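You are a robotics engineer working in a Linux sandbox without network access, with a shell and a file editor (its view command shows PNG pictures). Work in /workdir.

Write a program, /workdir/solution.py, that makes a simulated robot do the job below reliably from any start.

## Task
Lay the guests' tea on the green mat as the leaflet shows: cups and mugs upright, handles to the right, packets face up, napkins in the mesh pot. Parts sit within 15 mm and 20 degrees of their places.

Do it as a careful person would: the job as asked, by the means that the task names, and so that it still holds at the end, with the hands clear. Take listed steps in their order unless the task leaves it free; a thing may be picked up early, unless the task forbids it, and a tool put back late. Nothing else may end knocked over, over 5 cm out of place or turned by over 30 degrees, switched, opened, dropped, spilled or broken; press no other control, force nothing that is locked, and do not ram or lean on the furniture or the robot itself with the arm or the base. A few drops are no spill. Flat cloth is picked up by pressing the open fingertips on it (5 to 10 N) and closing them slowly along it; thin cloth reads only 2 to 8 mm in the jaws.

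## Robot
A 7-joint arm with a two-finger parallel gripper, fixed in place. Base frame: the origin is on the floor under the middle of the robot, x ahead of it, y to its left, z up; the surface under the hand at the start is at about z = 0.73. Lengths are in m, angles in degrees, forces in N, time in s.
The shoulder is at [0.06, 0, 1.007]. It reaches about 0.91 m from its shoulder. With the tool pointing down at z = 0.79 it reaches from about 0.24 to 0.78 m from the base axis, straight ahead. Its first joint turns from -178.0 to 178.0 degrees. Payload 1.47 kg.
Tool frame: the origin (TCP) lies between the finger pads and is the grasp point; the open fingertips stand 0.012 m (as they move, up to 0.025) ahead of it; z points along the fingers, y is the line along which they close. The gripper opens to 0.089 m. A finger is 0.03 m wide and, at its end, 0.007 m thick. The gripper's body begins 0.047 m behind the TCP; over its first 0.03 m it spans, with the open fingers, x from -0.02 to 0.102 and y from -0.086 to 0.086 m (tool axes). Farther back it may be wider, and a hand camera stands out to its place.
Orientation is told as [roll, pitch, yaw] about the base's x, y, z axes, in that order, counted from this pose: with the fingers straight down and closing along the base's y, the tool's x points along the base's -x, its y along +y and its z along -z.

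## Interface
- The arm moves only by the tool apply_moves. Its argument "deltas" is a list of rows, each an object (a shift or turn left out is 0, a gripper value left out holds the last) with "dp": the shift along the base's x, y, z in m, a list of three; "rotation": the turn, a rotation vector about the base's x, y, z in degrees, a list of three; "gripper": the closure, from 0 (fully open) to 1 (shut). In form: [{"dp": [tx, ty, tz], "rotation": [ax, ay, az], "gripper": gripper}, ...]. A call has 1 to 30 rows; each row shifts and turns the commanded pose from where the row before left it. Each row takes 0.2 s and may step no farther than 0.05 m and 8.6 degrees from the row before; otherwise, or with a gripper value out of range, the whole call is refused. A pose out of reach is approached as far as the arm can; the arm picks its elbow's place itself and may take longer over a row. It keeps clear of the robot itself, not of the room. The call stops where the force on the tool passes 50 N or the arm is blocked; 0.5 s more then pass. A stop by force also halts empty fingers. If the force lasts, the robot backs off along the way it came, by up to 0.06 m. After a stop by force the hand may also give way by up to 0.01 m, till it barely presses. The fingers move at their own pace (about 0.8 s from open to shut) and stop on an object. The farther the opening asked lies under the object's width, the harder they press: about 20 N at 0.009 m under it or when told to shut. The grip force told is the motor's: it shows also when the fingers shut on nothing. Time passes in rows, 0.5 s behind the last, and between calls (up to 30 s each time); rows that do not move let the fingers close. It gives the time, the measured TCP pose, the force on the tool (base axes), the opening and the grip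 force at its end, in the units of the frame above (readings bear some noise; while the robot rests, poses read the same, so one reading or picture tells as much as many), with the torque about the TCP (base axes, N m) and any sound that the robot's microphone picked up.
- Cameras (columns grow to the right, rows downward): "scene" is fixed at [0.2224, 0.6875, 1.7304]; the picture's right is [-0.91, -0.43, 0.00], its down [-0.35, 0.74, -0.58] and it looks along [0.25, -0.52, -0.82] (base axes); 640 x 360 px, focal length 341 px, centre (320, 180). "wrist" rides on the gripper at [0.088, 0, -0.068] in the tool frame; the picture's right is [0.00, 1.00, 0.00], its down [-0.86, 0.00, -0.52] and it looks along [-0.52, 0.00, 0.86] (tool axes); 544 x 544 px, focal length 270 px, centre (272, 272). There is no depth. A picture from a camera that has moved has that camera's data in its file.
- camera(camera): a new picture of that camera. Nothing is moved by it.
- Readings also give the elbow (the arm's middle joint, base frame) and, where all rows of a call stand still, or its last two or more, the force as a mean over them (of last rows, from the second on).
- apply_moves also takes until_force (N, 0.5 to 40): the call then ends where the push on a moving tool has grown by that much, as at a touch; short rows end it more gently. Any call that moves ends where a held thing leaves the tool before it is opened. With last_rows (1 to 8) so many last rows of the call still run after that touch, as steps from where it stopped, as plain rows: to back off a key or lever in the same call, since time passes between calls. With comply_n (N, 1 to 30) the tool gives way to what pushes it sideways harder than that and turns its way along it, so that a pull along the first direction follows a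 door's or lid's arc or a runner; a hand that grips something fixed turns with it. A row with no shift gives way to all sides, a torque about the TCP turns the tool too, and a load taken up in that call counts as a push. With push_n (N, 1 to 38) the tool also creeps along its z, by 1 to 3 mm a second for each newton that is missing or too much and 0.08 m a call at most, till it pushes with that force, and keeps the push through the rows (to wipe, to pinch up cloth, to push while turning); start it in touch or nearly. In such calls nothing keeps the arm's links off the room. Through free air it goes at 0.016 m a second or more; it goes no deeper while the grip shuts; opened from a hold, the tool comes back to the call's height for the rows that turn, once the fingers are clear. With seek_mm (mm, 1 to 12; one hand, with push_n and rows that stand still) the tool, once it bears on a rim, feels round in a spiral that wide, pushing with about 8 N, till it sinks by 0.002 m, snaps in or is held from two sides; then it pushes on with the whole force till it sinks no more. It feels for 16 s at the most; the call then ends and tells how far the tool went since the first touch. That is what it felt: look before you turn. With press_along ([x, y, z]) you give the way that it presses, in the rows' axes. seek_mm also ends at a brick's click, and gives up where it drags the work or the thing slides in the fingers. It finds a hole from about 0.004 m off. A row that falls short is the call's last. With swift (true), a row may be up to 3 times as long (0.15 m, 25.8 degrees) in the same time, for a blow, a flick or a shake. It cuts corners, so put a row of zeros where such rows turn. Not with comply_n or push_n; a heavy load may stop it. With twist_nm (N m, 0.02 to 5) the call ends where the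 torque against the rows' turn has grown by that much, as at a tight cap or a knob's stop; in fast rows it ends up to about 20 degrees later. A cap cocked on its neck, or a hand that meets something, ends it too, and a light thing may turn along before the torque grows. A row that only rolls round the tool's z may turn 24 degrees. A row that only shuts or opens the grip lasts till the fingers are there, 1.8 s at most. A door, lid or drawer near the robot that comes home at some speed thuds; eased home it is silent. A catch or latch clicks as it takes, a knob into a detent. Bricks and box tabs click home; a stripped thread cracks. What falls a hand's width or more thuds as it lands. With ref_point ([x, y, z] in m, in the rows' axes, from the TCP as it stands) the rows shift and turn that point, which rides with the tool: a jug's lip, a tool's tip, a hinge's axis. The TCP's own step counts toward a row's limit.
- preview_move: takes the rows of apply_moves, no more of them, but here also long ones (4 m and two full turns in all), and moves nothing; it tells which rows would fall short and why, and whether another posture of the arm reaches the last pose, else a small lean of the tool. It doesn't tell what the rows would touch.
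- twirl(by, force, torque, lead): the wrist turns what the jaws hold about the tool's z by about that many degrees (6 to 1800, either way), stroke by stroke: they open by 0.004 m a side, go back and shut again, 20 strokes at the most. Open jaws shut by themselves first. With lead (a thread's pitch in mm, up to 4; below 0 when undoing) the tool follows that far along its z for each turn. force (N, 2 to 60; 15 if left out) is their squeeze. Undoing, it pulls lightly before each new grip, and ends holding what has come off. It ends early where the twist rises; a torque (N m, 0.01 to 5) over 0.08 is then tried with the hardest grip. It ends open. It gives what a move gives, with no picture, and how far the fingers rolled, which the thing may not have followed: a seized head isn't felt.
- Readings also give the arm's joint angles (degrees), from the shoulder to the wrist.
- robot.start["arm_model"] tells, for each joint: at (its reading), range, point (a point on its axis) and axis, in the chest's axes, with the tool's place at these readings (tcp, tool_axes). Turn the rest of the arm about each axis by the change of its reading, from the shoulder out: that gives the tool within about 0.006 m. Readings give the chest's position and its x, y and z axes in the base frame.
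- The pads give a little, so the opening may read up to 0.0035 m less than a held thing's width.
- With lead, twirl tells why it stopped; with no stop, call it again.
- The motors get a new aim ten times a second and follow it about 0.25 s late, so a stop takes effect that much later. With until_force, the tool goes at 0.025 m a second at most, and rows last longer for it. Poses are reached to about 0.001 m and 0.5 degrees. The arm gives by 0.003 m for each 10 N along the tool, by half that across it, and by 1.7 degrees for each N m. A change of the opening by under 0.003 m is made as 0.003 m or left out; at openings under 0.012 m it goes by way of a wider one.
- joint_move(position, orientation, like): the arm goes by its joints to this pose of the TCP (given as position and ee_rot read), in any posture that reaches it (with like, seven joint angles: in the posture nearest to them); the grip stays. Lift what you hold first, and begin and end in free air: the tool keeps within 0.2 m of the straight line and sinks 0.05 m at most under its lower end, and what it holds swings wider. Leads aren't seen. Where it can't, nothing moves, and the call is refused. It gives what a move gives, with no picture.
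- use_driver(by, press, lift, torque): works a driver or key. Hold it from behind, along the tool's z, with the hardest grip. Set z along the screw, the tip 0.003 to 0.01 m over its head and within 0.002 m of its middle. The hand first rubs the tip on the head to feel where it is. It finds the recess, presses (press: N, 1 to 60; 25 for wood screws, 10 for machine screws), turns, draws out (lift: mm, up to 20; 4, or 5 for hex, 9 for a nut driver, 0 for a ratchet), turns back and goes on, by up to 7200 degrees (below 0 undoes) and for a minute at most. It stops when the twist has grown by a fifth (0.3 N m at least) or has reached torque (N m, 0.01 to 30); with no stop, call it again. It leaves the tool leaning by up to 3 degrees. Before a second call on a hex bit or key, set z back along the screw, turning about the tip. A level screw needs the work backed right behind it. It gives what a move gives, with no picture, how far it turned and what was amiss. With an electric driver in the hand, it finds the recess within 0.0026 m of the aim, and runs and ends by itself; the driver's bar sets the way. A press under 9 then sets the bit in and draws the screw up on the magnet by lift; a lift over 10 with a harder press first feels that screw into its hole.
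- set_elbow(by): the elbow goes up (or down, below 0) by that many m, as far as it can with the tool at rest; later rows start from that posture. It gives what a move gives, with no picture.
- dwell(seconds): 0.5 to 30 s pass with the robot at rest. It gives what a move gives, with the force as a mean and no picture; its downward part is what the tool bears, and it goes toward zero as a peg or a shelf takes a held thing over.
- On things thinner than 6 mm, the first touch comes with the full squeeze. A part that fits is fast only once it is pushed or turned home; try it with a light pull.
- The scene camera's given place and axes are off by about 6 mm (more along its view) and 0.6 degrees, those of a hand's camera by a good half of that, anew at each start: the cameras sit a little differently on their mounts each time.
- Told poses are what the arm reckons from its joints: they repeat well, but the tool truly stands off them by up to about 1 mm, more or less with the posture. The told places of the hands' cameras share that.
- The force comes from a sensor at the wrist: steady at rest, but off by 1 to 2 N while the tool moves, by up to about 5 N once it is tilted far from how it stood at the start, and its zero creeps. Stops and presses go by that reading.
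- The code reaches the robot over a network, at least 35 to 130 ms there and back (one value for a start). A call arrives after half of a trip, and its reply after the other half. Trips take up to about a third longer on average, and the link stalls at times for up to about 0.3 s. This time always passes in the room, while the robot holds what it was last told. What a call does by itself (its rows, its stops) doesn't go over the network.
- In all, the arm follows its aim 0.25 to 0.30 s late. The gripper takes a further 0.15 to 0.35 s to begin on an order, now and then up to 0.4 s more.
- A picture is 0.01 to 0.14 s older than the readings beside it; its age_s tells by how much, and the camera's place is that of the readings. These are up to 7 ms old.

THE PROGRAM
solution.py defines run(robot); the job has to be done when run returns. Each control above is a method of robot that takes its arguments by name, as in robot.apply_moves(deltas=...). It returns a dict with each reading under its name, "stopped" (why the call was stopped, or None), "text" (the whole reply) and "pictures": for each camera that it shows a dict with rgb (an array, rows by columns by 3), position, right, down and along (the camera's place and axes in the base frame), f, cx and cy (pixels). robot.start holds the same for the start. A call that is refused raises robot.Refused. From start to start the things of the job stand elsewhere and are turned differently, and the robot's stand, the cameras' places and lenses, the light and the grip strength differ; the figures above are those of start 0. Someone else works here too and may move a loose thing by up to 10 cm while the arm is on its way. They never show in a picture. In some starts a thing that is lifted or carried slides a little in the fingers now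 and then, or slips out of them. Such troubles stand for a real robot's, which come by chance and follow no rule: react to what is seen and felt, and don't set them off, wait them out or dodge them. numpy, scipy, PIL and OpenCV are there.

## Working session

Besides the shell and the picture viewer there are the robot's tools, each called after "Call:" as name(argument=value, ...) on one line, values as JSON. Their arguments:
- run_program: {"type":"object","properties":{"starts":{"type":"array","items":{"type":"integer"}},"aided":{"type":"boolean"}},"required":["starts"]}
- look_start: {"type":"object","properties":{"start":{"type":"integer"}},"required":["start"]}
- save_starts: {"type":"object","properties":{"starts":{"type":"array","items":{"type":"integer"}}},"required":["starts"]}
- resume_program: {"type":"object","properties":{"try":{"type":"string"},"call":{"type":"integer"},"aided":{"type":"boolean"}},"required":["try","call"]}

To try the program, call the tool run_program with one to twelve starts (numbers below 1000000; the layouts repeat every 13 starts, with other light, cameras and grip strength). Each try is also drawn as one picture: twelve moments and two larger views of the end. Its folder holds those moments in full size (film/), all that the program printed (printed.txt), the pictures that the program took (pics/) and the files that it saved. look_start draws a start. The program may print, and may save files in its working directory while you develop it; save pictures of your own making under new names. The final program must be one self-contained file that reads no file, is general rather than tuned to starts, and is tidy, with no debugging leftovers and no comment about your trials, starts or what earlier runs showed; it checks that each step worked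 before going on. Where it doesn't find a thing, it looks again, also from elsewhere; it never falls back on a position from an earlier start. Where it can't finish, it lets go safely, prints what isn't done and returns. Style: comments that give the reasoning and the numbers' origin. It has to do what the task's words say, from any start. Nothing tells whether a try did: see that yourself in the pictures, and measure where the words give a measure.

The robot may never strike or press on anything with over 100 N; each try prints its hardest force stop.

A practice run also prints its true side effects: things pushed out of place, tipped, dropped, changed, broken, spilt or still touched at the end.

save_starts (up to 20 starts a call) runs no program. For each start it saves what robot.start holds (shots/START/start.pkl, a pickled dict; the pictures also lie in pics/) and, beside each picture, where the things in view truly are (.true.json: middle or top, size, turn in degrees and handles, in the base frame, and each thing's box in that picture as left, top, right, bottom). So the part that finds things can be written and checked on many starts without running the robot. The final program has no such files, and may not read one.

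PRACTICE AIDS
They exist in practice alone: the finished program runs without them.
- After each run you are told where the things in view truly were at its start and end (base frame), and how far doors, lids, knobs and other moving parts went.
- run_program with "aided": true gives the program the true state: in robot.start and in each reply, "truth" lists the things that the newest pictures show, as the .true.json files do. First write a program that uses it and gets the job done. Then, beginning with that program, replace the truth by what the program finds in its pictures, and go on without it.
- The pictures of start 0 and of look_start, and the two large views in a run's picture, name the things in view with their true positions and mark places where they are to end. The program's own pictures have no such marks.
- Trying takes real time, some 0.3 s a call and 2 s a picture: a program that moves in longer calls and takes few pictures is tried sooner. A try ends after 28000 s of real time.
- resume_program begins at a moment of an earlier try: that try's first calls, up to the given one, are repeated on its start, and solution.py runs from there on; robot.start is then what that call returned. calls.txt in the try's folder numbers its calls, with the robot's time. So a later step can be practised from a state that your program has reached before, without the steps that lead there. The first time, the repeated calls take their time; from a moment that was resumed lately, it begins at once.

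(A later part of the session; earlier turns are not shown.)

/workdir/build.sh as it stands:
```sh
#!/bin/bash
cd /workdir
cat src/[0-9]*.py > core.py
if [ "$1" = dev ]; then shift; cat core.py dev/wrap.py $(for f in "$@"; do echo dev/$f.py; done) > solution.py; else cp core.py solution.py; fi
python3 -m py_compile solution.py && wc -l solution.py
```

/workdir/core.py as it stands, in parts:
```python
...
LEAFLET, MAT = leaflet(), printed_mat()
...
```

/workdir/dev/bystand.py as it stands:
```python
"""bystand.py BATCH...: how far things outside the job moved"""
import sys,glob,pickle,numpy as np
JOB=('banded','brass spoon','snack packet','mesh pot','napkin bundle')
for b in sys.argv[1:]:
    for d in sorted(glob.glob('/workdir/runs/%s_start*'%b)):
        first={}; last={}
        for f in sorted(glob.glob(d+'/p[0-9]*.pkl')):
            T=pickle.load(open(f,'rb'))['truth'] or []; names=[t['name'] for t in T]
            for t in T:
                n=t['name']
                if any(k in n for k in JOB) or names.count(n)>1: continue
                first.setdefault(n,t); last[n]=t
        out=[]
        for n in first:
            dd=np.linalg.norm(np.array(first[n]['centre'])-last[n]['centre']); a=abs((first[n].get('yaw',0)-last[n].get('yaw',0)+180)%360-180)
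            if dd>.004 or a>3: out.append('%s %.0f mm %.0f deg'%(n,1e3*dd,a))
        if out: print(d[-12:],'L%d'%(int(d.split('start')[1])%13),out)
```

Call:
run_program(starts=[229,242,255,228,241,227,240,222,230,223], aided=true)

```text
start 229: the program ran to its end; ended at 1177 s after 600 calls; force stops 0; side effects: none; picture: runs/059_start229/film.png
truly, at the start (base frame, m): banded saucer middle [0.359, -0.165, 0.74], turned 178.0 degrees; banded cup middle [0.377, 0.474, 0.762], turned 180.0 degrees; banded mug middle [0.484, 0.463, 0.77], turned 180.0 degrees; brass spoon middle [0.618, 0.397, 0.744], turned -83.0 degrees; banded saucer middle [0.379, -0.323, 0.74], turned -63.0 degrees; banded cup middle [0.367, 0.383, 0.762], turned 171.0 degrees; banded mug middle [0.474, 0.372, 0.77], turned 171.0 degrees; brass spoon middle [0.68, 0.456, 0.733], turned -82.0 degrees; orange snack packet middle [0.539, -0.261, 0.741], turned -92.0 degrees; purple snack packet middle [0.574, -0.362, 0.741], turned -86.0 degrees; blue snack packet middle [0.541, -0.183, 0.741], turned -89.0 degrees; small mesh pot middle [0.749, 0.396, 0.774], turned 77.0 degrees; napkin bundle middle [0.707, -0.237, 0.739], turned -24.0 degrees; green tea mat middle [0.477, 0.085, 0.732], turned -90.0 degrees; tea setting leaflet middle [0.781, 0.062, 0.863], turned -94.0 degrees
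truly, at the end (base frame, m): banded saucer middle [0.403, 0.225, 0.744], turned -122.0 degrees; banded cup middle [0.402, 0.214, 0.766], turned -91.0 degrees; banded mug middle [0.563, 0.237, 0.77], turned -89.0 degrees; brass spoon middle [0.397, -0.094, 0.737], turned 0.0 degrees; banded saucer middle [0.4, -0.02, 0.744], turned -64.0 degrees; banded cup middle [0.4, -0.033, 0.766], turned -88.0 degrees; banded mug middle [0.559, -0.082, 0.77], turned -92.0 degrees; brass spoon middle [0.399, 0.153, 0.737], turned 0.0 degrees; orange snack packet middle [0.559, 0.159, 0.745], turned -89.0 degrees; purple snack packet middle [0.559, 0.083, 0.745], turned -91.0 degrees; blue snack packet middle [0.559, 0.009, 0.745], turned -90.0 degrees; small mesh pot middle [0.432, 0.086, 0.778], turned 92.0 degrees; napkin bundle middle [0.431, 0.086, 0.796], turned -91.0 degrees; green tea mat middle [0.477, 0.085, 0.732], turned -90.0 degrees; tea setting leaflet middle [0.781, 0.062, 0.863], turned -94.0 degrees; cup tray middle [0.43, 0.423, 0.738], turned -96.0 degrees
truly, parts that move: yellow mailer right inner wall turns from 90 (shut) to 0 (open) degrees: 0 at the start, 0 to 0 on the way, 0 at the end

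start 242: the program ran to its end; ended at 1250 s after 638 calls; force stops 0; side effects: none; picture: runs/059_start242/film.png
truly, at the start (base frame, m): banded saucer middle [0.359, -0.165, 0.74], turned 178.0 degrees; banded cup middle [0.377, 0.474, 0.762], turned 180.0 degrees; banded mug middle [0.484, 0.463, 0.77], turned 180.0 degrees; brass spoon middle [0.618, 0.397, 0.744], turned -83.0 degrees; banded saucer middle [0.379, -0.323, 0.74], turned -63.0 degrees; banded cup middle [0.367, 0.383, 0.762], turned 171.0 degrees; banded mug middle [0.474, 0.372, 0.77], turned 171.0 degrees; brass spoon middle [0.68, 0.456, 0.733], turned -82.0 degrees; orange snack packet middle [0.539, -0.261, 0.741], turned -92.0 degrees; purple snack packet middle [0.574, -0.362, 0.741], turned -86.0 degrees; blue snack packet middle [0.541, -0.183, 0.741], turned -89.0 degrees; small mesh pot middle [0.749, 0.396, 0.774], turned 77.0 degrees; napkin bundle middle [0.707, -0.237, 0.739], turned -24.0 degrees; green tea mat middle [0.477, 0.085, 0.732], turned -90.0 degrees
truly, at the end (base frame, m): banded saucer middle [0.401, 0.223, 0.744], turned 133.0 degrees; banded cup middle [0.4, 0.213, 0.766], turned -88.0 degrees; banded mug middle [0.561, 0.237, 0.77], turned -88.0 degrees; brass spoon middle [0.399, -0.093, 0.737], turned 0.0 degrees; banded saucer middle [0.401, -0.022, 0.744], turned -63.0 degrees; banded cup middle [0.401, -0.033, 0.766], turned -88.0 degrees; banded mug middle [0.561, -0.081, 0.77], turned -92.0 degrees; brass spoon middle [0.395, 0.152, 0.737], turned 0.0 degrees; orange snack packet middle [0.558, 0.16, 0.745], turned -90.0 degrees; purple snack packet middle [0.559, 0.085, 0.745], turned -90.0 degrees; blue snack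 packet middle [0.56, 0.009, 0.745], turned -90.0 degrees; small mesh pot middle [0.431, 0.086, 0.778], turned 93.0 degrees; napkin bundle middle [0.429, 0.085, 0.796], turned -90.0 degrees; green tea mat middle [0.477, 0.085, 0.732], turned -90.0 degrees; tea setting leaflet middle [0.781, 0.062, 0.863], turned -94.0 degrees; cup tray middle [0.43, 0.423, 0.738], turned -96.0 degrees
truly, parts that move: yellow mailer right inner wall turns from 90 (shut) to 0 (open) degrees: 0 at the start, 0 to 0 on the way, 0 at the end
mishap fetch purple packet | the arm stopped (stopped in row 12: the held thing left the 
mishap fetch spoon | the jaws did not close on it

start 255: the program ran to its end; ended at 1293 s after 661 calls; force stops 0; side effects: none; picture: runs/059_start255/film.png
truly, at the start (base frame, m): banded saucer middle [0.359, -0.165, 0.74], turned 178.0 degrees; banded cup middle [0.377, 0.474, 0.762], turned 180.0 degrees; banded mug middle [0.484, 0.463, 0.77], turned 180.0 degrees; brass spoon middle [0.618, 0.397, 0.744], turned -83.0 degrees; banded saucer middle [0.379, -0.323, 0.74], turned -63.0 degrees; banded cup middle [0.367, 0.383, 0.762], turned 171.0 degrees; banded mug middle [0.474, 0.372, 0.77], turned 171.0 degrees; brass spoon middle [0.68, 0.456, 0.733], turned -82.0 degrees; orange snack packet middle [0.539, -0.261, 0.741], turned -92.0 degrees; purple snack packet middle [0.574, -0.362, 0.741], turned -86.0 degrees; blue snack packet middle [0.541, -0.183, 0.741], turned -89.0 degrees; small mesh pot middle [0.749, 0.396, 0.774], turned 77.0 degrees; napkin bundle middle [0.707, -0.237, 0.739], turned -24.0 degrees; green tea mat middle [0.477, 0.085, 0.732], turned -90.0 degrees; tea setting leaflet middle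 [0.781, 0.062, 0.863], turned -94.0 degrees
truly, at the end (base frame, m): banded saucer middle [0.401, 0.226, 0.744], turned 132.0 degrees; banded cup middle [0.401, 0.214, 0.766], turned -88.0 degrees; banded mug middle [0.562, 0.238, 0.77], turned -88.0 degrees; brass spoon middle [0.398, -0.094, 0.737], turned 0.0 degrees; banded saucer middle [0.401, -0.023, 0.744], turned -64.0 degrees; banded cup middle [0.402, -0.034, 0.766], turned -88.0 degrees; banded mug middle [0.562, -0.081, 0.77], turned -90.0 degrees; brass spoon middle [0.395, 0.153, 0.737], turned 0.0 degrees; orange snack packet middle [0.559, 0.161, 0.745], turned -90.0 degrees; purple snack packet middle [0.559, 0.085, 0.745], turned -90.0 degrees; blue snack packet middle [0.56, 0.01, 0.745], turned -90.0 degrees; small mesh pot middle [0.432, 0.085, 0.778], turned 93.0 degrees; napkin bundle middle [0.431, 0.085, 0.796], turned -90.0 degrees; green tea mat middle [0.477, 0.085, 0.732], turned -90.0 degrees; tea setting leaflet middle [0.781, 0.062, 0.863], turned -94.0 degrees; cup tray middle [0.43, 0.423, 0.738], turned -96.0 degrees
truly, parts that move: yellow mailer right inner wall turns from 90 (shut) to 0 (open) degrees: 0 at the start, 0 to 0 on the way, 0 at the end
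mishap fetch purple packet | the arm stopped (stopped in row 1: the held thing left the t
mishap fetch mug | the arm stopped (stopped in row 9: the held thing left the t

start 228: the program ran to its end; ended at 1425 s after 740 calls; force stops 0; side effects: none; picture: runs/059_start228/film.png
truly, at the start (base frame, m): banded saucer middle [0.348, -0.269, 0.74], turned 65.0 degrees; banded cup middle [0.328, 0.454, 0.762], turned -174.0 degrees; banded mug middle [0.435, 0.454, 0.77], turned -174.0 degrees; brass spoon middle [0.551, 0.362, 0.744], turned -83.0 degrees; banded saucer middle [0.384, -0.421, 0.74], turned 73.0 degrees; banded cup middle [0.328, 0.362, 0.762], turned 177.0 degrees; banded mug middle [0.435, 0.362, 0.77], turned 177.0 degrees; brass spoon middle [0.597, 0.518, 0.733], turned -39.0 degrees; orange snack packet middle [0.492, -0.308, 0.741], turned -88.0 degrees; purple snack packet middle [0.611, -0.413, 0.741], turned -90.0 degrees; blue snack packet middle [0.51, -0.223, 0.741], turned -88.0 degrees; small mesh pot middle [0.716, 0.319, 0.774], turned -17.0 degrees; napkin bundle middle [0.723, -0.279, 0.739], turned -28.0 degrees; green tea mat middle [0.427, 0.035, 0.732], turned -90.0 degrees; tea setting leaflet middle [0.727, 0.026, 0.863], turned -92.0 degrees; spoon rest middle [0.572, 0.363, 0.735], turned -83.0 degrees
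truly, at the end (base frame, m): banded saucer middle [0.351, 0.174, 0.744], turned 111.0 degrees; banded cup middle [0.351, 0.162, 0.766], turned -88.0 degrees; banded mug middle [0.511, 0.189, 0.77], turned -89.0 degrees; brass spoon middle [0.347, -0.144, 0.737], turned 0.0 degrees; banded saucer middle [0.352, -0.069, 0.744], turned 104.0 degrees; banded cup middle [0.352, -0.082, 0.766], turned -88.0 degrees; banded mug middle [0.512, -0.131, 0.77], turned -86.0 degrees; brass spoon middle [0.349, 0.102, 0.737], turned 0.0 degrees; orange snack packet middle [0.509, 0.11, 0.745], turned -89.0 degrees; purple snack packet middle [0.509, 0.034, 0.745], turned -90.0 degrees; blue snack packet middle [0.51, -0.04, 0.745], turned -90.0 degrees; small mesh pot middle [0.382, 0.034, 0.778], turned -47.0 degrees; napkin bundle middle [0.381, 0.034, 0.796], turned 90.0 degrees; green tea mat middle [0.427, 0.035, 0.732], turned -90.0 degrees; tea setting leaflet middle [0.727, 0.026, 0.863], turned -92.0 degrees
truly, parts that move: yellow mailer right inner wall turns from 90 (shut) to 0 (open) degrees: 0 at the start, 0 to 0 on the way, 0 at the end; yellow mailer right front ear turns from 90 (shut) to 0 (open) degrees: -0 at the start, -0 to -0 on the way, -0 at the end; yellow mailer right back ear turns from 90 (shut) to 0 (open) degrees: 0 at the start, 0 to 0 on the way, 0 at the end
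mishap fetch mug | the arm stopped (stopped in row 5: the held thing left the t
mishap fetch mug | the arm stopped (stopped in row 6: the held thing left the t

start 241: the program ran to its end; ended at 1350 s after 695 calls; force stops 0; side effects: none; picture: runs/059_start241/film.png
truly, at the start (base frame, m): banded saucer middle [0.348, -0.269, 0.74], turned 65.0 degrees; banded cup middle [0.328, 0.454, 0.762], turned -174.0 degrees; banded mug middle [0.435, 0.454, 0.77], turned -174.0 degrees; brass spoon middle [0.551, 0.362, 0.744], turned -83.0 degrees; banded saucer middle [0.384, -0.421, 0.74], turned 73.0 degrees; banded cup middle [0.328, 0.362, 0.762], turned 177.0 degrees; banded mug middle [0.435, 0.362, 0.77], turned 177.0 degrees; brass spoon middle [0.597, 0.518, 0.733], turned -39.0 degrees; orange snack packet middle [0.492, -0.308, 0.741], turned -88.0 degrees; purple snack packet middle [0.611, -0.413, 0.741], turned -90.0 degrees; blue snack packet middle [0.51, -0.223, 0.741], turned -88.0 degrees; small mesh pot middle [0.716, 0.319, 0.774], turned -17.0 degrees; napkin bundle middle [0.723, -0.279, 0.739], turned -28.0 degrees; green tea mat middle [0.427, 0.035, 0.732], turned -90.0 degrees
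truly, at the end (base frame, m): banded saucer middle [0.351, 0.174, 0.744], turned 111.0 degrees; banded cup middle [0.352, 0.163, 0.766], turned -88.0 degrees; banded mug middle [0.511, 0.189, 0.77], turned -91.0 degrees; brass spoon middle [0.354, -0.144, 0.737], turned 1.0 degrees; banded saucer middle [0.355, -0.07, 0.744], turned 105.0 degrees; banded cup middle [0.356, -0.08, 0.766], turned -92.0 degrees; banded mug middle [0.516, -0.129, 0.77], turned -90.0 degrees; brass spoon middle [0.349, 0.103, 0.737], turned 1.0 degrees; orange snack packet middle [0.509, 0.112, 0.745], turned -90.0 degrees; purple snack packet middle [0.511, 0.037, 0.745], turned -89.0 degrees; blue snack packet middle [0.511, -0.038, 0.745], turned -89.0 degrees; small mesh pot middle [0.383, 0.035, 0.778], turned -46.0 degrees; napkin bundle middle [0.384, 0.035, 0.796], turned 91.0 degrees; green tea mat middle [0.427, 0.035, 0.732], turned -90.0 degrees; tea setting leaflet middle [0.727, 0.026, 0.863], turned -92.0 degrees
truly, parts that move: yellow mailer right inner wall turns from 90 (shut) to 0 (open) degrees: 0 at the start, 0 to 0 on the way, 0 at the end; yellow mailer right front ear turns from 90 (shut) to 0 (open) degrees: -0 at the start, -0 to -0 on the way, -0 at the end

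start 227: the program ran to its end; ended at 1510 s after 745 calls; force stops 0; side effects: none; picture: runs/059_start227/film.png
truly, at the start (base frame, m): banded saucer middle [0.438, -0.217, 0.74], turned -180.0 degrees; banded cup middle [0.404, 0.462, 0.762], turned -174.0 degrees; banded mug middle [0.511, 0.462, 0.77], turned -174.0 degrees; brass spoon middle [0.448, 0.567, 0.733], turned -173.0 degrees; banded saucer middle [0.445, -0.36, 0.74], turned 101.0 degrees; banded cup middle [0.404, 0.369, 0.762], turned 177.0 degrees; banded mug middle [0.512, 0.37, 0.77], turned 177.0 degrees; brass spoon middle [0.862, 0.335, 0.733], turned -124.0 degrees; orange snack packet middle [0.61, -0.261, 0.741], turned -80.0 degrees; purple snack packet middle [0.589, -0.362, 0.741], turned -85.0 degrees; blue snack packet middle [0.599, -0.173, 0.741], turned -89.0 degrees; small mesh pot middle [0.69, 0.375, 0.774], turned -171.0 degrees; napkin bundle middle [0.767, -0.249, 0.739], turned 11.0 degrees; green tea mat middle [0.527, 0.085, 0.732], turned -90.0 degrees
truly, at the end (base frame, m): banded saucer middle [0.453, 0.224, 0.744], turned -120.0 degrees; banded cup middle [0.454, 0.213, 0.766], turned -87.0 degrees; banded mug middle [0.611, 0.239, 0.77], turned -91.0 degrees; brass spoon middle [0.45, 0.152, 0.737], turned 0.0 degrees; banded saucer middle [0.452, -0.02, 0.744], turned 131.0 degrees; banded cup middle [0.452, -0.03, 0.766], turned -90.0 degrees; banded mug middle [0.612, -0.08, 0.77], turned -92.0 degrees; brass spoon middle [0.45, -0.093, 0.737], turned 0.0 degrees; orange snack packet middle [0.609, 0.161, 0.745], turned -90.0 degrees; purple snack packet middle [0.609, 0.085, 0.745], turned -90.0 degrees; blue snack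 packet middle [0.61, 0.011, 0.745], turned -89.0 degrees; small mesh pot middle [0.482, 0.085, 0.778], turned -170.0 degrees; napkin bundle middle [0.481, 0.084, 0.796], turned -89.0 degrees; green tea mat middle [0.527, 0.085, 0.732], turned -90.0 degrees; tea setting leaflet middle [0.807, 0.044, 0.863], turned -89.0 degrees; cup tray middle [0.462, 0.416, 0.738], turned -89.0 degrees
truly, parts that move: yellow mailer right inner wall turns from 90 (shut) to 0 (open) degrees: 0 at the start, 0 to 0 on the way, 0 at the end

start 240: the program ran to its end; ended at 1557 s after 764 calls; force stops 0; side effects: none; picture: runs/059_start240/film.png
truly, at the start (base frame, m): banded saucer middle [0.438, -0.216, 0.74], turned -180.0 degrees; banded cup middle [0.403, 0.462, 0.762], turned -173.0 degrees; banded mug middle [0.511, 0.463, 0.77], turned -173.0 degrees; brass spoon middle [0.448, 0.567, 0.733], turned -173.0 degrees; banded saucer middle [0.446, -0.36, 0.74], turned 101.0 degrees; banded cup middle [0.404, 0.37, 0.762], turned 178.0 degrees; banded mug middle [0.511, 0.371, 0.77], turned 178.0 degrees; brass spoon middle [0.862, 0.336, 0.733], turned -124.0 degrees; orange snack packet middle [0.61, -0.261, 0.741], turned -80.0 degrees; purple snack packet middle [0.589, -0.362, 0.741], turned -85.0 degrees; blue snack packet middle [0.599, -0.173, 0.741], turned -89.0 degrees; small mesh pot middle [0.69, 0.375, 0.774], turned -171.0 degrees; napkin bundle middle [0.767, -0.248, 0.739], turned 11.0 degrees; cup tray middle [0.462, 0.416, 0.738], turned -89.0 degrees; red brittle carton middle [0.495, 0.643, 0.738], turned 2.0 degrees
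truly, at the end (base frame, m): banded saucer middle [0.452, 0.225, 0.744], turned -120.0 degrees; banded cup middle [0.452, 0.213, 0.766], turned -89.0 degrees; banded mug middle [0.612, 0.237, 0.77], turned -89.0 degrees; brass spoon middle [0.449, 0.152, 0.737], turned 0.0 degrees; banded saucer middle [0.451, -0.019, 0.744], turned 131.0 degrees; banded cup middle [0.451, -0.031, 0.766], turned -91.0 degrees; banded mug middle [0.613, -0.08, 0.77], turned -89.0 degrees; brass spoon middle [0.45, -0.094, 0.737], turned 0.0 degrees; orange snack packet middle [0.609, 0.159, 0.745], turned -89.0 degrees; purple snack packet middle [0.61, 0.085, 0.745], turned -90.0 degrees; blue snack packet middle [0.61, 0.01, 0.745], turned -90.0 degrees; small mesh pot middle [0.482, 0.085, 0.778], turned -171.0 degrees; napkin bundle middle [0.481, 0.085, 0.796], turned 90.0 degrees; green tea mat middle [0.527, 0.085, 0.732], turned -90.0 degrees; tea setting leaflet middle [0.807, 0.044, 0.863], turned -89.0 degrees; cup tray middle [0.462, 0.416, 0.738], turned -89.0 degrees
truly, parts that move: yellow mailer right inner wall turns from 90 (shut) to 0 (open) degrees: 0 at the start, 0 to 0 on the way, 0 at the end; yellow mailer right wall top turns from 90 (shut) to 0 (open) degrees: 0 at the start, 0 to 0 on the way, 0 at the end; yellow mailer right front ear turns from 90 (shut) to 0 (open) degrees: -0 at the start, -0 to -0 on the way, -0 at the end
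mishap fetch spoon | the jaws did not close on it

start 222: the program ran to its end; ended at 1390 s after 726 calls; force stops 0; side effects: none; picture: runs/059_start222/film.png
truly, at the start (base frame, m): banded saucer middle [0.327, -0.25, 0.74], turned -180.0 degrees; banded cup middle [0.308, 0.443, 0.762], turned -172.0 degrees; banded mug middle [0.415, 0.446, 0.77], turned -172.0 degrees; brass spoon middle [0.783, 0.281, 0.733], turned 166.0 degrees; banded saucer middle [0.321, -0.4, 0.74], turned 152.0 degrees; banded cup middle [0.311, 0.351, 0.762], turned 179.0 degrees; banded mug middle [0.418, 0.354, 0.77], turned 179.0 degrees; brass spoon middle [0.39, 0.183, 0.737], turned 85.0 degrees; orange snack packet middle [0.492, -0.308, 0.741], turned -88.0 degrees; purple snack packet middle [0.491, -0.41, 0.741], turned -90.0 degrees; blue snack packet middle [0.504, -0.223, 0.741], turned -89.0 degrees; small mesh pot middle [0.579, 0.309, 0.774], turned 166.0 degrees; napkin bundle middle [0.628, -0.34, 0.739], turned -13.0 degrees; green tea mat middle [0.427, 0.035, 0.732], turned -90.0 degrees; cup tray middle [0.367, 0.399, 0.738], turned -88.0 degrees; tea setting leaflet middle [0.736, 0.017, 0.863], turned -98.0 degrees
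truly, at the end (base frame, m): banded saucer middle [0.35, 0.174, 0.744], turned 150.0 degrees; banded cup middle [0.35, 0.163, 0.766], turned -92.0 degrees; banded mug middle [0.513, 0.189, 0.77], turned -84.0 degrees; brass spoon middle [0.35, 0.103, 0.737], turned 0.0 degrees; banded saucer middle [0.353, -0.073, 0.744], turned -179.0 degrees; banded cup middle [0.352, -0.083, 0.766], turned -95.0 degrees; banded mug middle [0.513, -0.129, 0.77], turned -89.0 degrees; brass spoon middle [0.352, -0.143, 0.737], turned 0.0 degrees; orange snack packet middle [0.51, 0.11, 0.745], turned -90.0 degrees; purple snack packet middle [0.51, 0.035, 0.745], turned -90.0 degrees; blue snack packet middle [0.509, -0.039, 0.745], turned -90.0 degrees; small mesh pot middle [0.382, 0.035, 0.778], turned 161.0 degrees; napkin bundle middle [0.376, 0.035, 0.796], turned -90.0 degrees; green tea mat middle [0.427, 0.035, 0.732], turned -90.0 degrees; tea setting leaflet middle [0.736, 0.017, 0.863], turned -98.0 degrees; cup tray middle [0.367, 0.399, 0.738], turned -88.0 degrees
truly, parts that move: yellow mailer right inner wall turns from 90 (shut) to 0 (open) degrees: 0 at the start, 0 to 0 on the way, 0 at the end; yellow mailer right front ear turns from 90 (shut) to 0 (open) degrees: -0 at the start, -0 to -0 on the way, -0 at the end
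mishap fetch purple packet | the arm stopped (stopped in row 5: the held thing left the t
mishap fetch blue packet | the arm stopped (stopped in row 5: the held thing left the t

start 230: the program ran to its end; ended at 1360 s after 672 calls; force stops 0; side effects: none; picture: runs/059_start230/film.png
truly, at the start (base frame, m): banded saucer middle [0.488, 0.082, 0.74], turned 143.0 degrees; banded cup middle [-0.034, 0.57, 0.762], turned -135.0 degrees; banded mug middle [0.049, 0.637, 0.77], turned -135.0 degrees; brass spoon middle [0.316, 0.773, 0.733], turned -65.0 degrees; banded saucer middle [0.595, -0.027, 0.74], turned -139.0 degrees; banded cup middle [0.023, 0.498, 0.762], turned -144.0 degrees; banded mug middle [0.107, 0.565, 0.77], turned -144.0 degrees; brass spoon middle [0.218, 0.441, 0.737], turned 38.0 degrees; orange snack packet middle [0.654, 0.142, 0.741], turned -41.0 degrees; purple snack packet middle [0.726, 0.077, 0.741], turned -44.0 degrees; blue snack packet middle [0.58, 0.181, 0.741], turned -43.0 degrees; small mesh pot middle [0.255, 0.614, 0.774], turned -139.0 degrees; napkin bundle middle [0.754, 0.225, 0.739], turned 43.0 degrees; green tea mat middle [0.348, 0.327, 0.732], turned -45.0 degrees
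truly, at the end (base frame, m): banded saucer middle [0.195, 0.373, 0.744], turned -143.0 degrees; banded cup middle [0.202, 0.364, 0.766], turned -46.0 degrees; banded mug middle [0.299, 0.495, 0.77], turned -47.0 degrees; brass spoon middle [0.244, 0.321, 0.737], turned 45.0 degrees; banded saucer middle [0.368, 0.199, 0.744], turned -124.0 degrees; banded cup middle [0.376, 0.192, 0.766], turned -43.0 degrees; banded mug middle [0.524, 0.27, 0.77], turned -45.0 degrees; brass spoon middle [0.42, 0.147, 0.737], turned 45.0 degrees; orange snack packet middle [0.352, 0.438, 0.745], turned -45.0 degrees; purple snack packet middle [0.406, 0.385, 0.745], turned -45.0 degrees; blue snack packet middle [0.459, 0.332, 0.745], turned -45.0 degrees; small mesh pot middle [0.315, 0.295, 0.778], turned -138.0 degrees; napkin bundle middle [0.314, 0.293, 0.796], turned 135.0 degrees; green tea mat middle [0.348, 0.327, 0.732], turned -45.0 degrees; tea setting leaflet middle [0.552, 0.527, 0.863], turned -42.0 degrees
truly, parts that move: yellow mailer right inner wall turns from 90 (shut) to 0 (open) degrees: 0 at the start, 0 to 0 on the way, 0 at the end

start 223: the program ran to its end; ended at 1313 s after 662 calls; force stops 0; side effects: none; picture: runs/059_start223/film.png
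truly, at the start (base frame, m): banded saucer middle [0.324, -0.21, 0.74], turned 168.0 degrees; banded cup middle [0.316, 0.457, 0.762], turned -174.0 degrees; banded mug middle [0.423, 0.457, 0.77], turned -174.0 degrees; brass spoon middle [0.528, 0.197, 0.737], turned 160.0 degrees; banded saucer middle [0.326, -0.366, 0.74], turned 60.0 degrees; banded cup middle [0.316, 0.365, 0.762], turned 177.0 degrees; banded mug middle [0.423, 0.365, 0.77], turned 177.0 degrees; orange snack packet middle [0.477, -0.267, 0.741], turned -90.0 degrees; purple snack packet middle [0.502, -0.355, 0.741], turned -100.0 degrees; blue snack packet middle [0.504, -0.175, 0.741], turned -87.0 degrees; small mesh pot middle [0.559, 0.371, 0.774], turned 173.0 degrees; napkin bundle middle [0.694, -0.246, 0.739], turned 32.0 degrees; green tea mat middle [0.427, 0.085, 0.732], turned -90.0 degrees; tea setting leaflet middle [0.716, 0.125, 0.863], turned -91.0 degrees; cup tray middle [0.374, 0.411, 0.738], turned -90.0 degrees; spoon rest middle [0.662, 0.429, 0.735], turned -87.0 degrees
truly, at the end (base frame, m): banded saucer middle [0.351, 0.225, 0.744], turned 137.0 degrees; banded cup middle [0.351, 0.214, 0.766], turned -92.0 degrees; banded mug middle [0.512, 0.238, 0.77], turned -92.0 degrees; brass spoon middle [0.351, -0.093, 0.737], turned 0.0 degrees; banded saucer middle [0.352, -0.019, 0.744], turned 104.0 degrees; banded cup middle [0.352, -0.03, 0.766], turned -91.0 degrees; banded mug middle [0.512, -0.08, 0.77], turned -92.0 degrees; brass spoon middle [0.35, 0.153, 0.737], turned 0.0 degrees; orange snack packet middle [0.509, 0.16, 0.745], turned -90.0 degrees; purple snack packet middle [0.51, 0.085, 0.745], turned -91.0 degrees; blue snack packet middle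 [0.509, 0.01, 0.745], turned -90.0 degrees; small mesh pot middle [0.383, 0.085, 0.778], turned 173.0 degrees; napkin bundle middle [0.382, 0.084, 0.796], turned 90.0 degrees; green tea mat middle [0.427, 0.085, 0.732], turned -90.0 degrees; tea setting leaflet middle [0.716, 0.125, 0.863], turned -91.0 degrees; cup tray middle [0.374, 0.411, 0.738], turned -90.0 degrees
truly, parts that move: yellow mailer right inner wall turns from 90 (shut) to 0 (open) degrees: 0 at the start, 0 to 0 on the way, 0 at the end; yellow mailer right back ear turns from 90 (shut) to 0 (open) degrees: 0 at the start, 0 to 0 on the way, 0 at the end; yellow mailer right wall top turns from 90 (shut) to 0 (open) degrees: 0 at the start, 0 to 0 on the way, 0 at the end; yellow mailer right front ear turns from 90 (shut) to 0 (open) degrees: -0 at the start, -0 to -0 on the way, -0 at the end
mishap fetch cup | it is no longer where it was
```

```bash
cd /workdir && python3 dev/bystand.py 059; for d in runs/059_*; do echo $d $(grep -c "DRAW.*True" $d/log.txt) $(grep -c "MAT MOVED" $d/log.txt); done; grep -v "  #" runs/059_start242/log.txt | grep -i spoon | head -30; grep -v "  #" runs/059_start241/log.txt | grep -E "spoon|MAT" | head -30
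```

```text
059_start229 L8 ['spoon rest 10 mm 3 deg']
059_start242 L8 ['spoon rest 8 mm 2 deg']
059_start255 L8 ['spoon rest 15 mm 6 deg']
runs/059_start222 0 0
runs/059_start223 0 0
runs/059_start227 3 0
runs/059_start228 2 0
runs/059_start229 0 0
runs/059_start230 1 0
runs/059_start240 3 0
runs/059_start241 2 0
runs/059_start242 0 0
runs/059_start255 0 0
FOUND spoon ('(0.139 0.308 -0.004 -84)', 0)
FOUND spoon ('(0.203 0.368 -0.004 -82)', 0)
NOT THERE spoon
NOT THERE spoon
NOT THERE spoon
LOOK spoon 0 (0.143 0.311 -0.004 -83) ERR [ 0.3 -1.4] dyaw -0 tilt 0 foot 0.741
FETCH spoon [-0.045  0.     0.028] yaw -0 lean 15
LOOK spoon 0 (-0.078 -0.177 0.000 1) ERR [-0.4  0.1] dyaw 1 tilt 0 foot 0.734
LOOK spoon 0 (0.205 0.370 -0.004 -80) ERR [-0.3 -0.7] dyaw 2 tilt 0 foot 0.730
DRAW spoon False
FETCH spoon [-0.031 -0.001  0.029] yaw -15 lean 30
PRINT mishap fetch spoon | the jaws did not close on it
LOOK spoon 0 (0.196 0.369 -0.004 -85) ERR [-1.1 -2.2] dyaw -0 tilt 0 foot 0.730
FETCH spoon [-0.029 -0.     0.029] yaw 180 lean 30
LOOK spoon 0 (0.127 -0.291 -0.004 -88) ERR [-0. -0.] dyaw 1 tilt 0 foot 0.730
FETCH spoon [-0.045  0.     0.028] yaw -0 lean 15
LOOK spoon 0 (-0.081 0.068 0.000 0) ERR [ 0.3 -0.2] dyaw 0 tilt 0 foot 0.734
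FOUND spoon ('(0.136 0.325 -0.004 -82)', 0)
FOUND spoon ('(0.179 0.484 -0.004 -38)', 0)
NOT THERE spoon
NOT THERE spoon
LOOK spoon 0 (0.129 0.323 -0.004 -82) ERR [ 1.1 -1.1] dyaw 2 tilt 0 foot 0.741
FETCH spoon [-0.045  0.     0.028] yaw -0 lean 15
LOOK spoon 0 (-0.075 -0.178 0.000 1) ERR [2.3 0.1] dyaw 1 tilt 0 foot 0.734
LOOK spoon 0 (0.179 0.481 -0.004 -38) ERR [2.  1.2] dyaw 2 tilt 0 foot 0.730
DRAW spoon True
LOOK spoon 0 (0.143 0.490 -0.004 -39) ERR [2.  0.8] dyaw 1 tilt 0 foot 0.730
DRAW spoon True
LOOK spoon 0 (0.163 0.458 -0.004 -39) ERR [2.9 0.3] dyaw 2 tilt 0 foot 0.730
FETCH spoon [-0.02   0.     0.025] yaw 0 lean 0
NOT THERE spoon
LOOK spoon 0 (0.055 -0.292 -0.004 -44) ERR [ 1.7 -1.1] dyaw 1 tilt 0 foot 0.730
FETCH spoon [-0.045  0.     0.028] yaw -0 lean 15
LOOK spoon 0 (-0.076 0.069 0.000 2) ERR [2.3 0. ] dyaw 2 tilt 0 foot 0.734
NOT THERE spoon
```

```bash
cd /workdir && ./build.sh && cmp core.py solution.py && awk 'length>120' solution.py | wc -l && cp solution.py /tmp/final_d.py && grep -c -i -E "truth|pickle|debug" solution.py
```

```text
2117 solution.py
0
0
```

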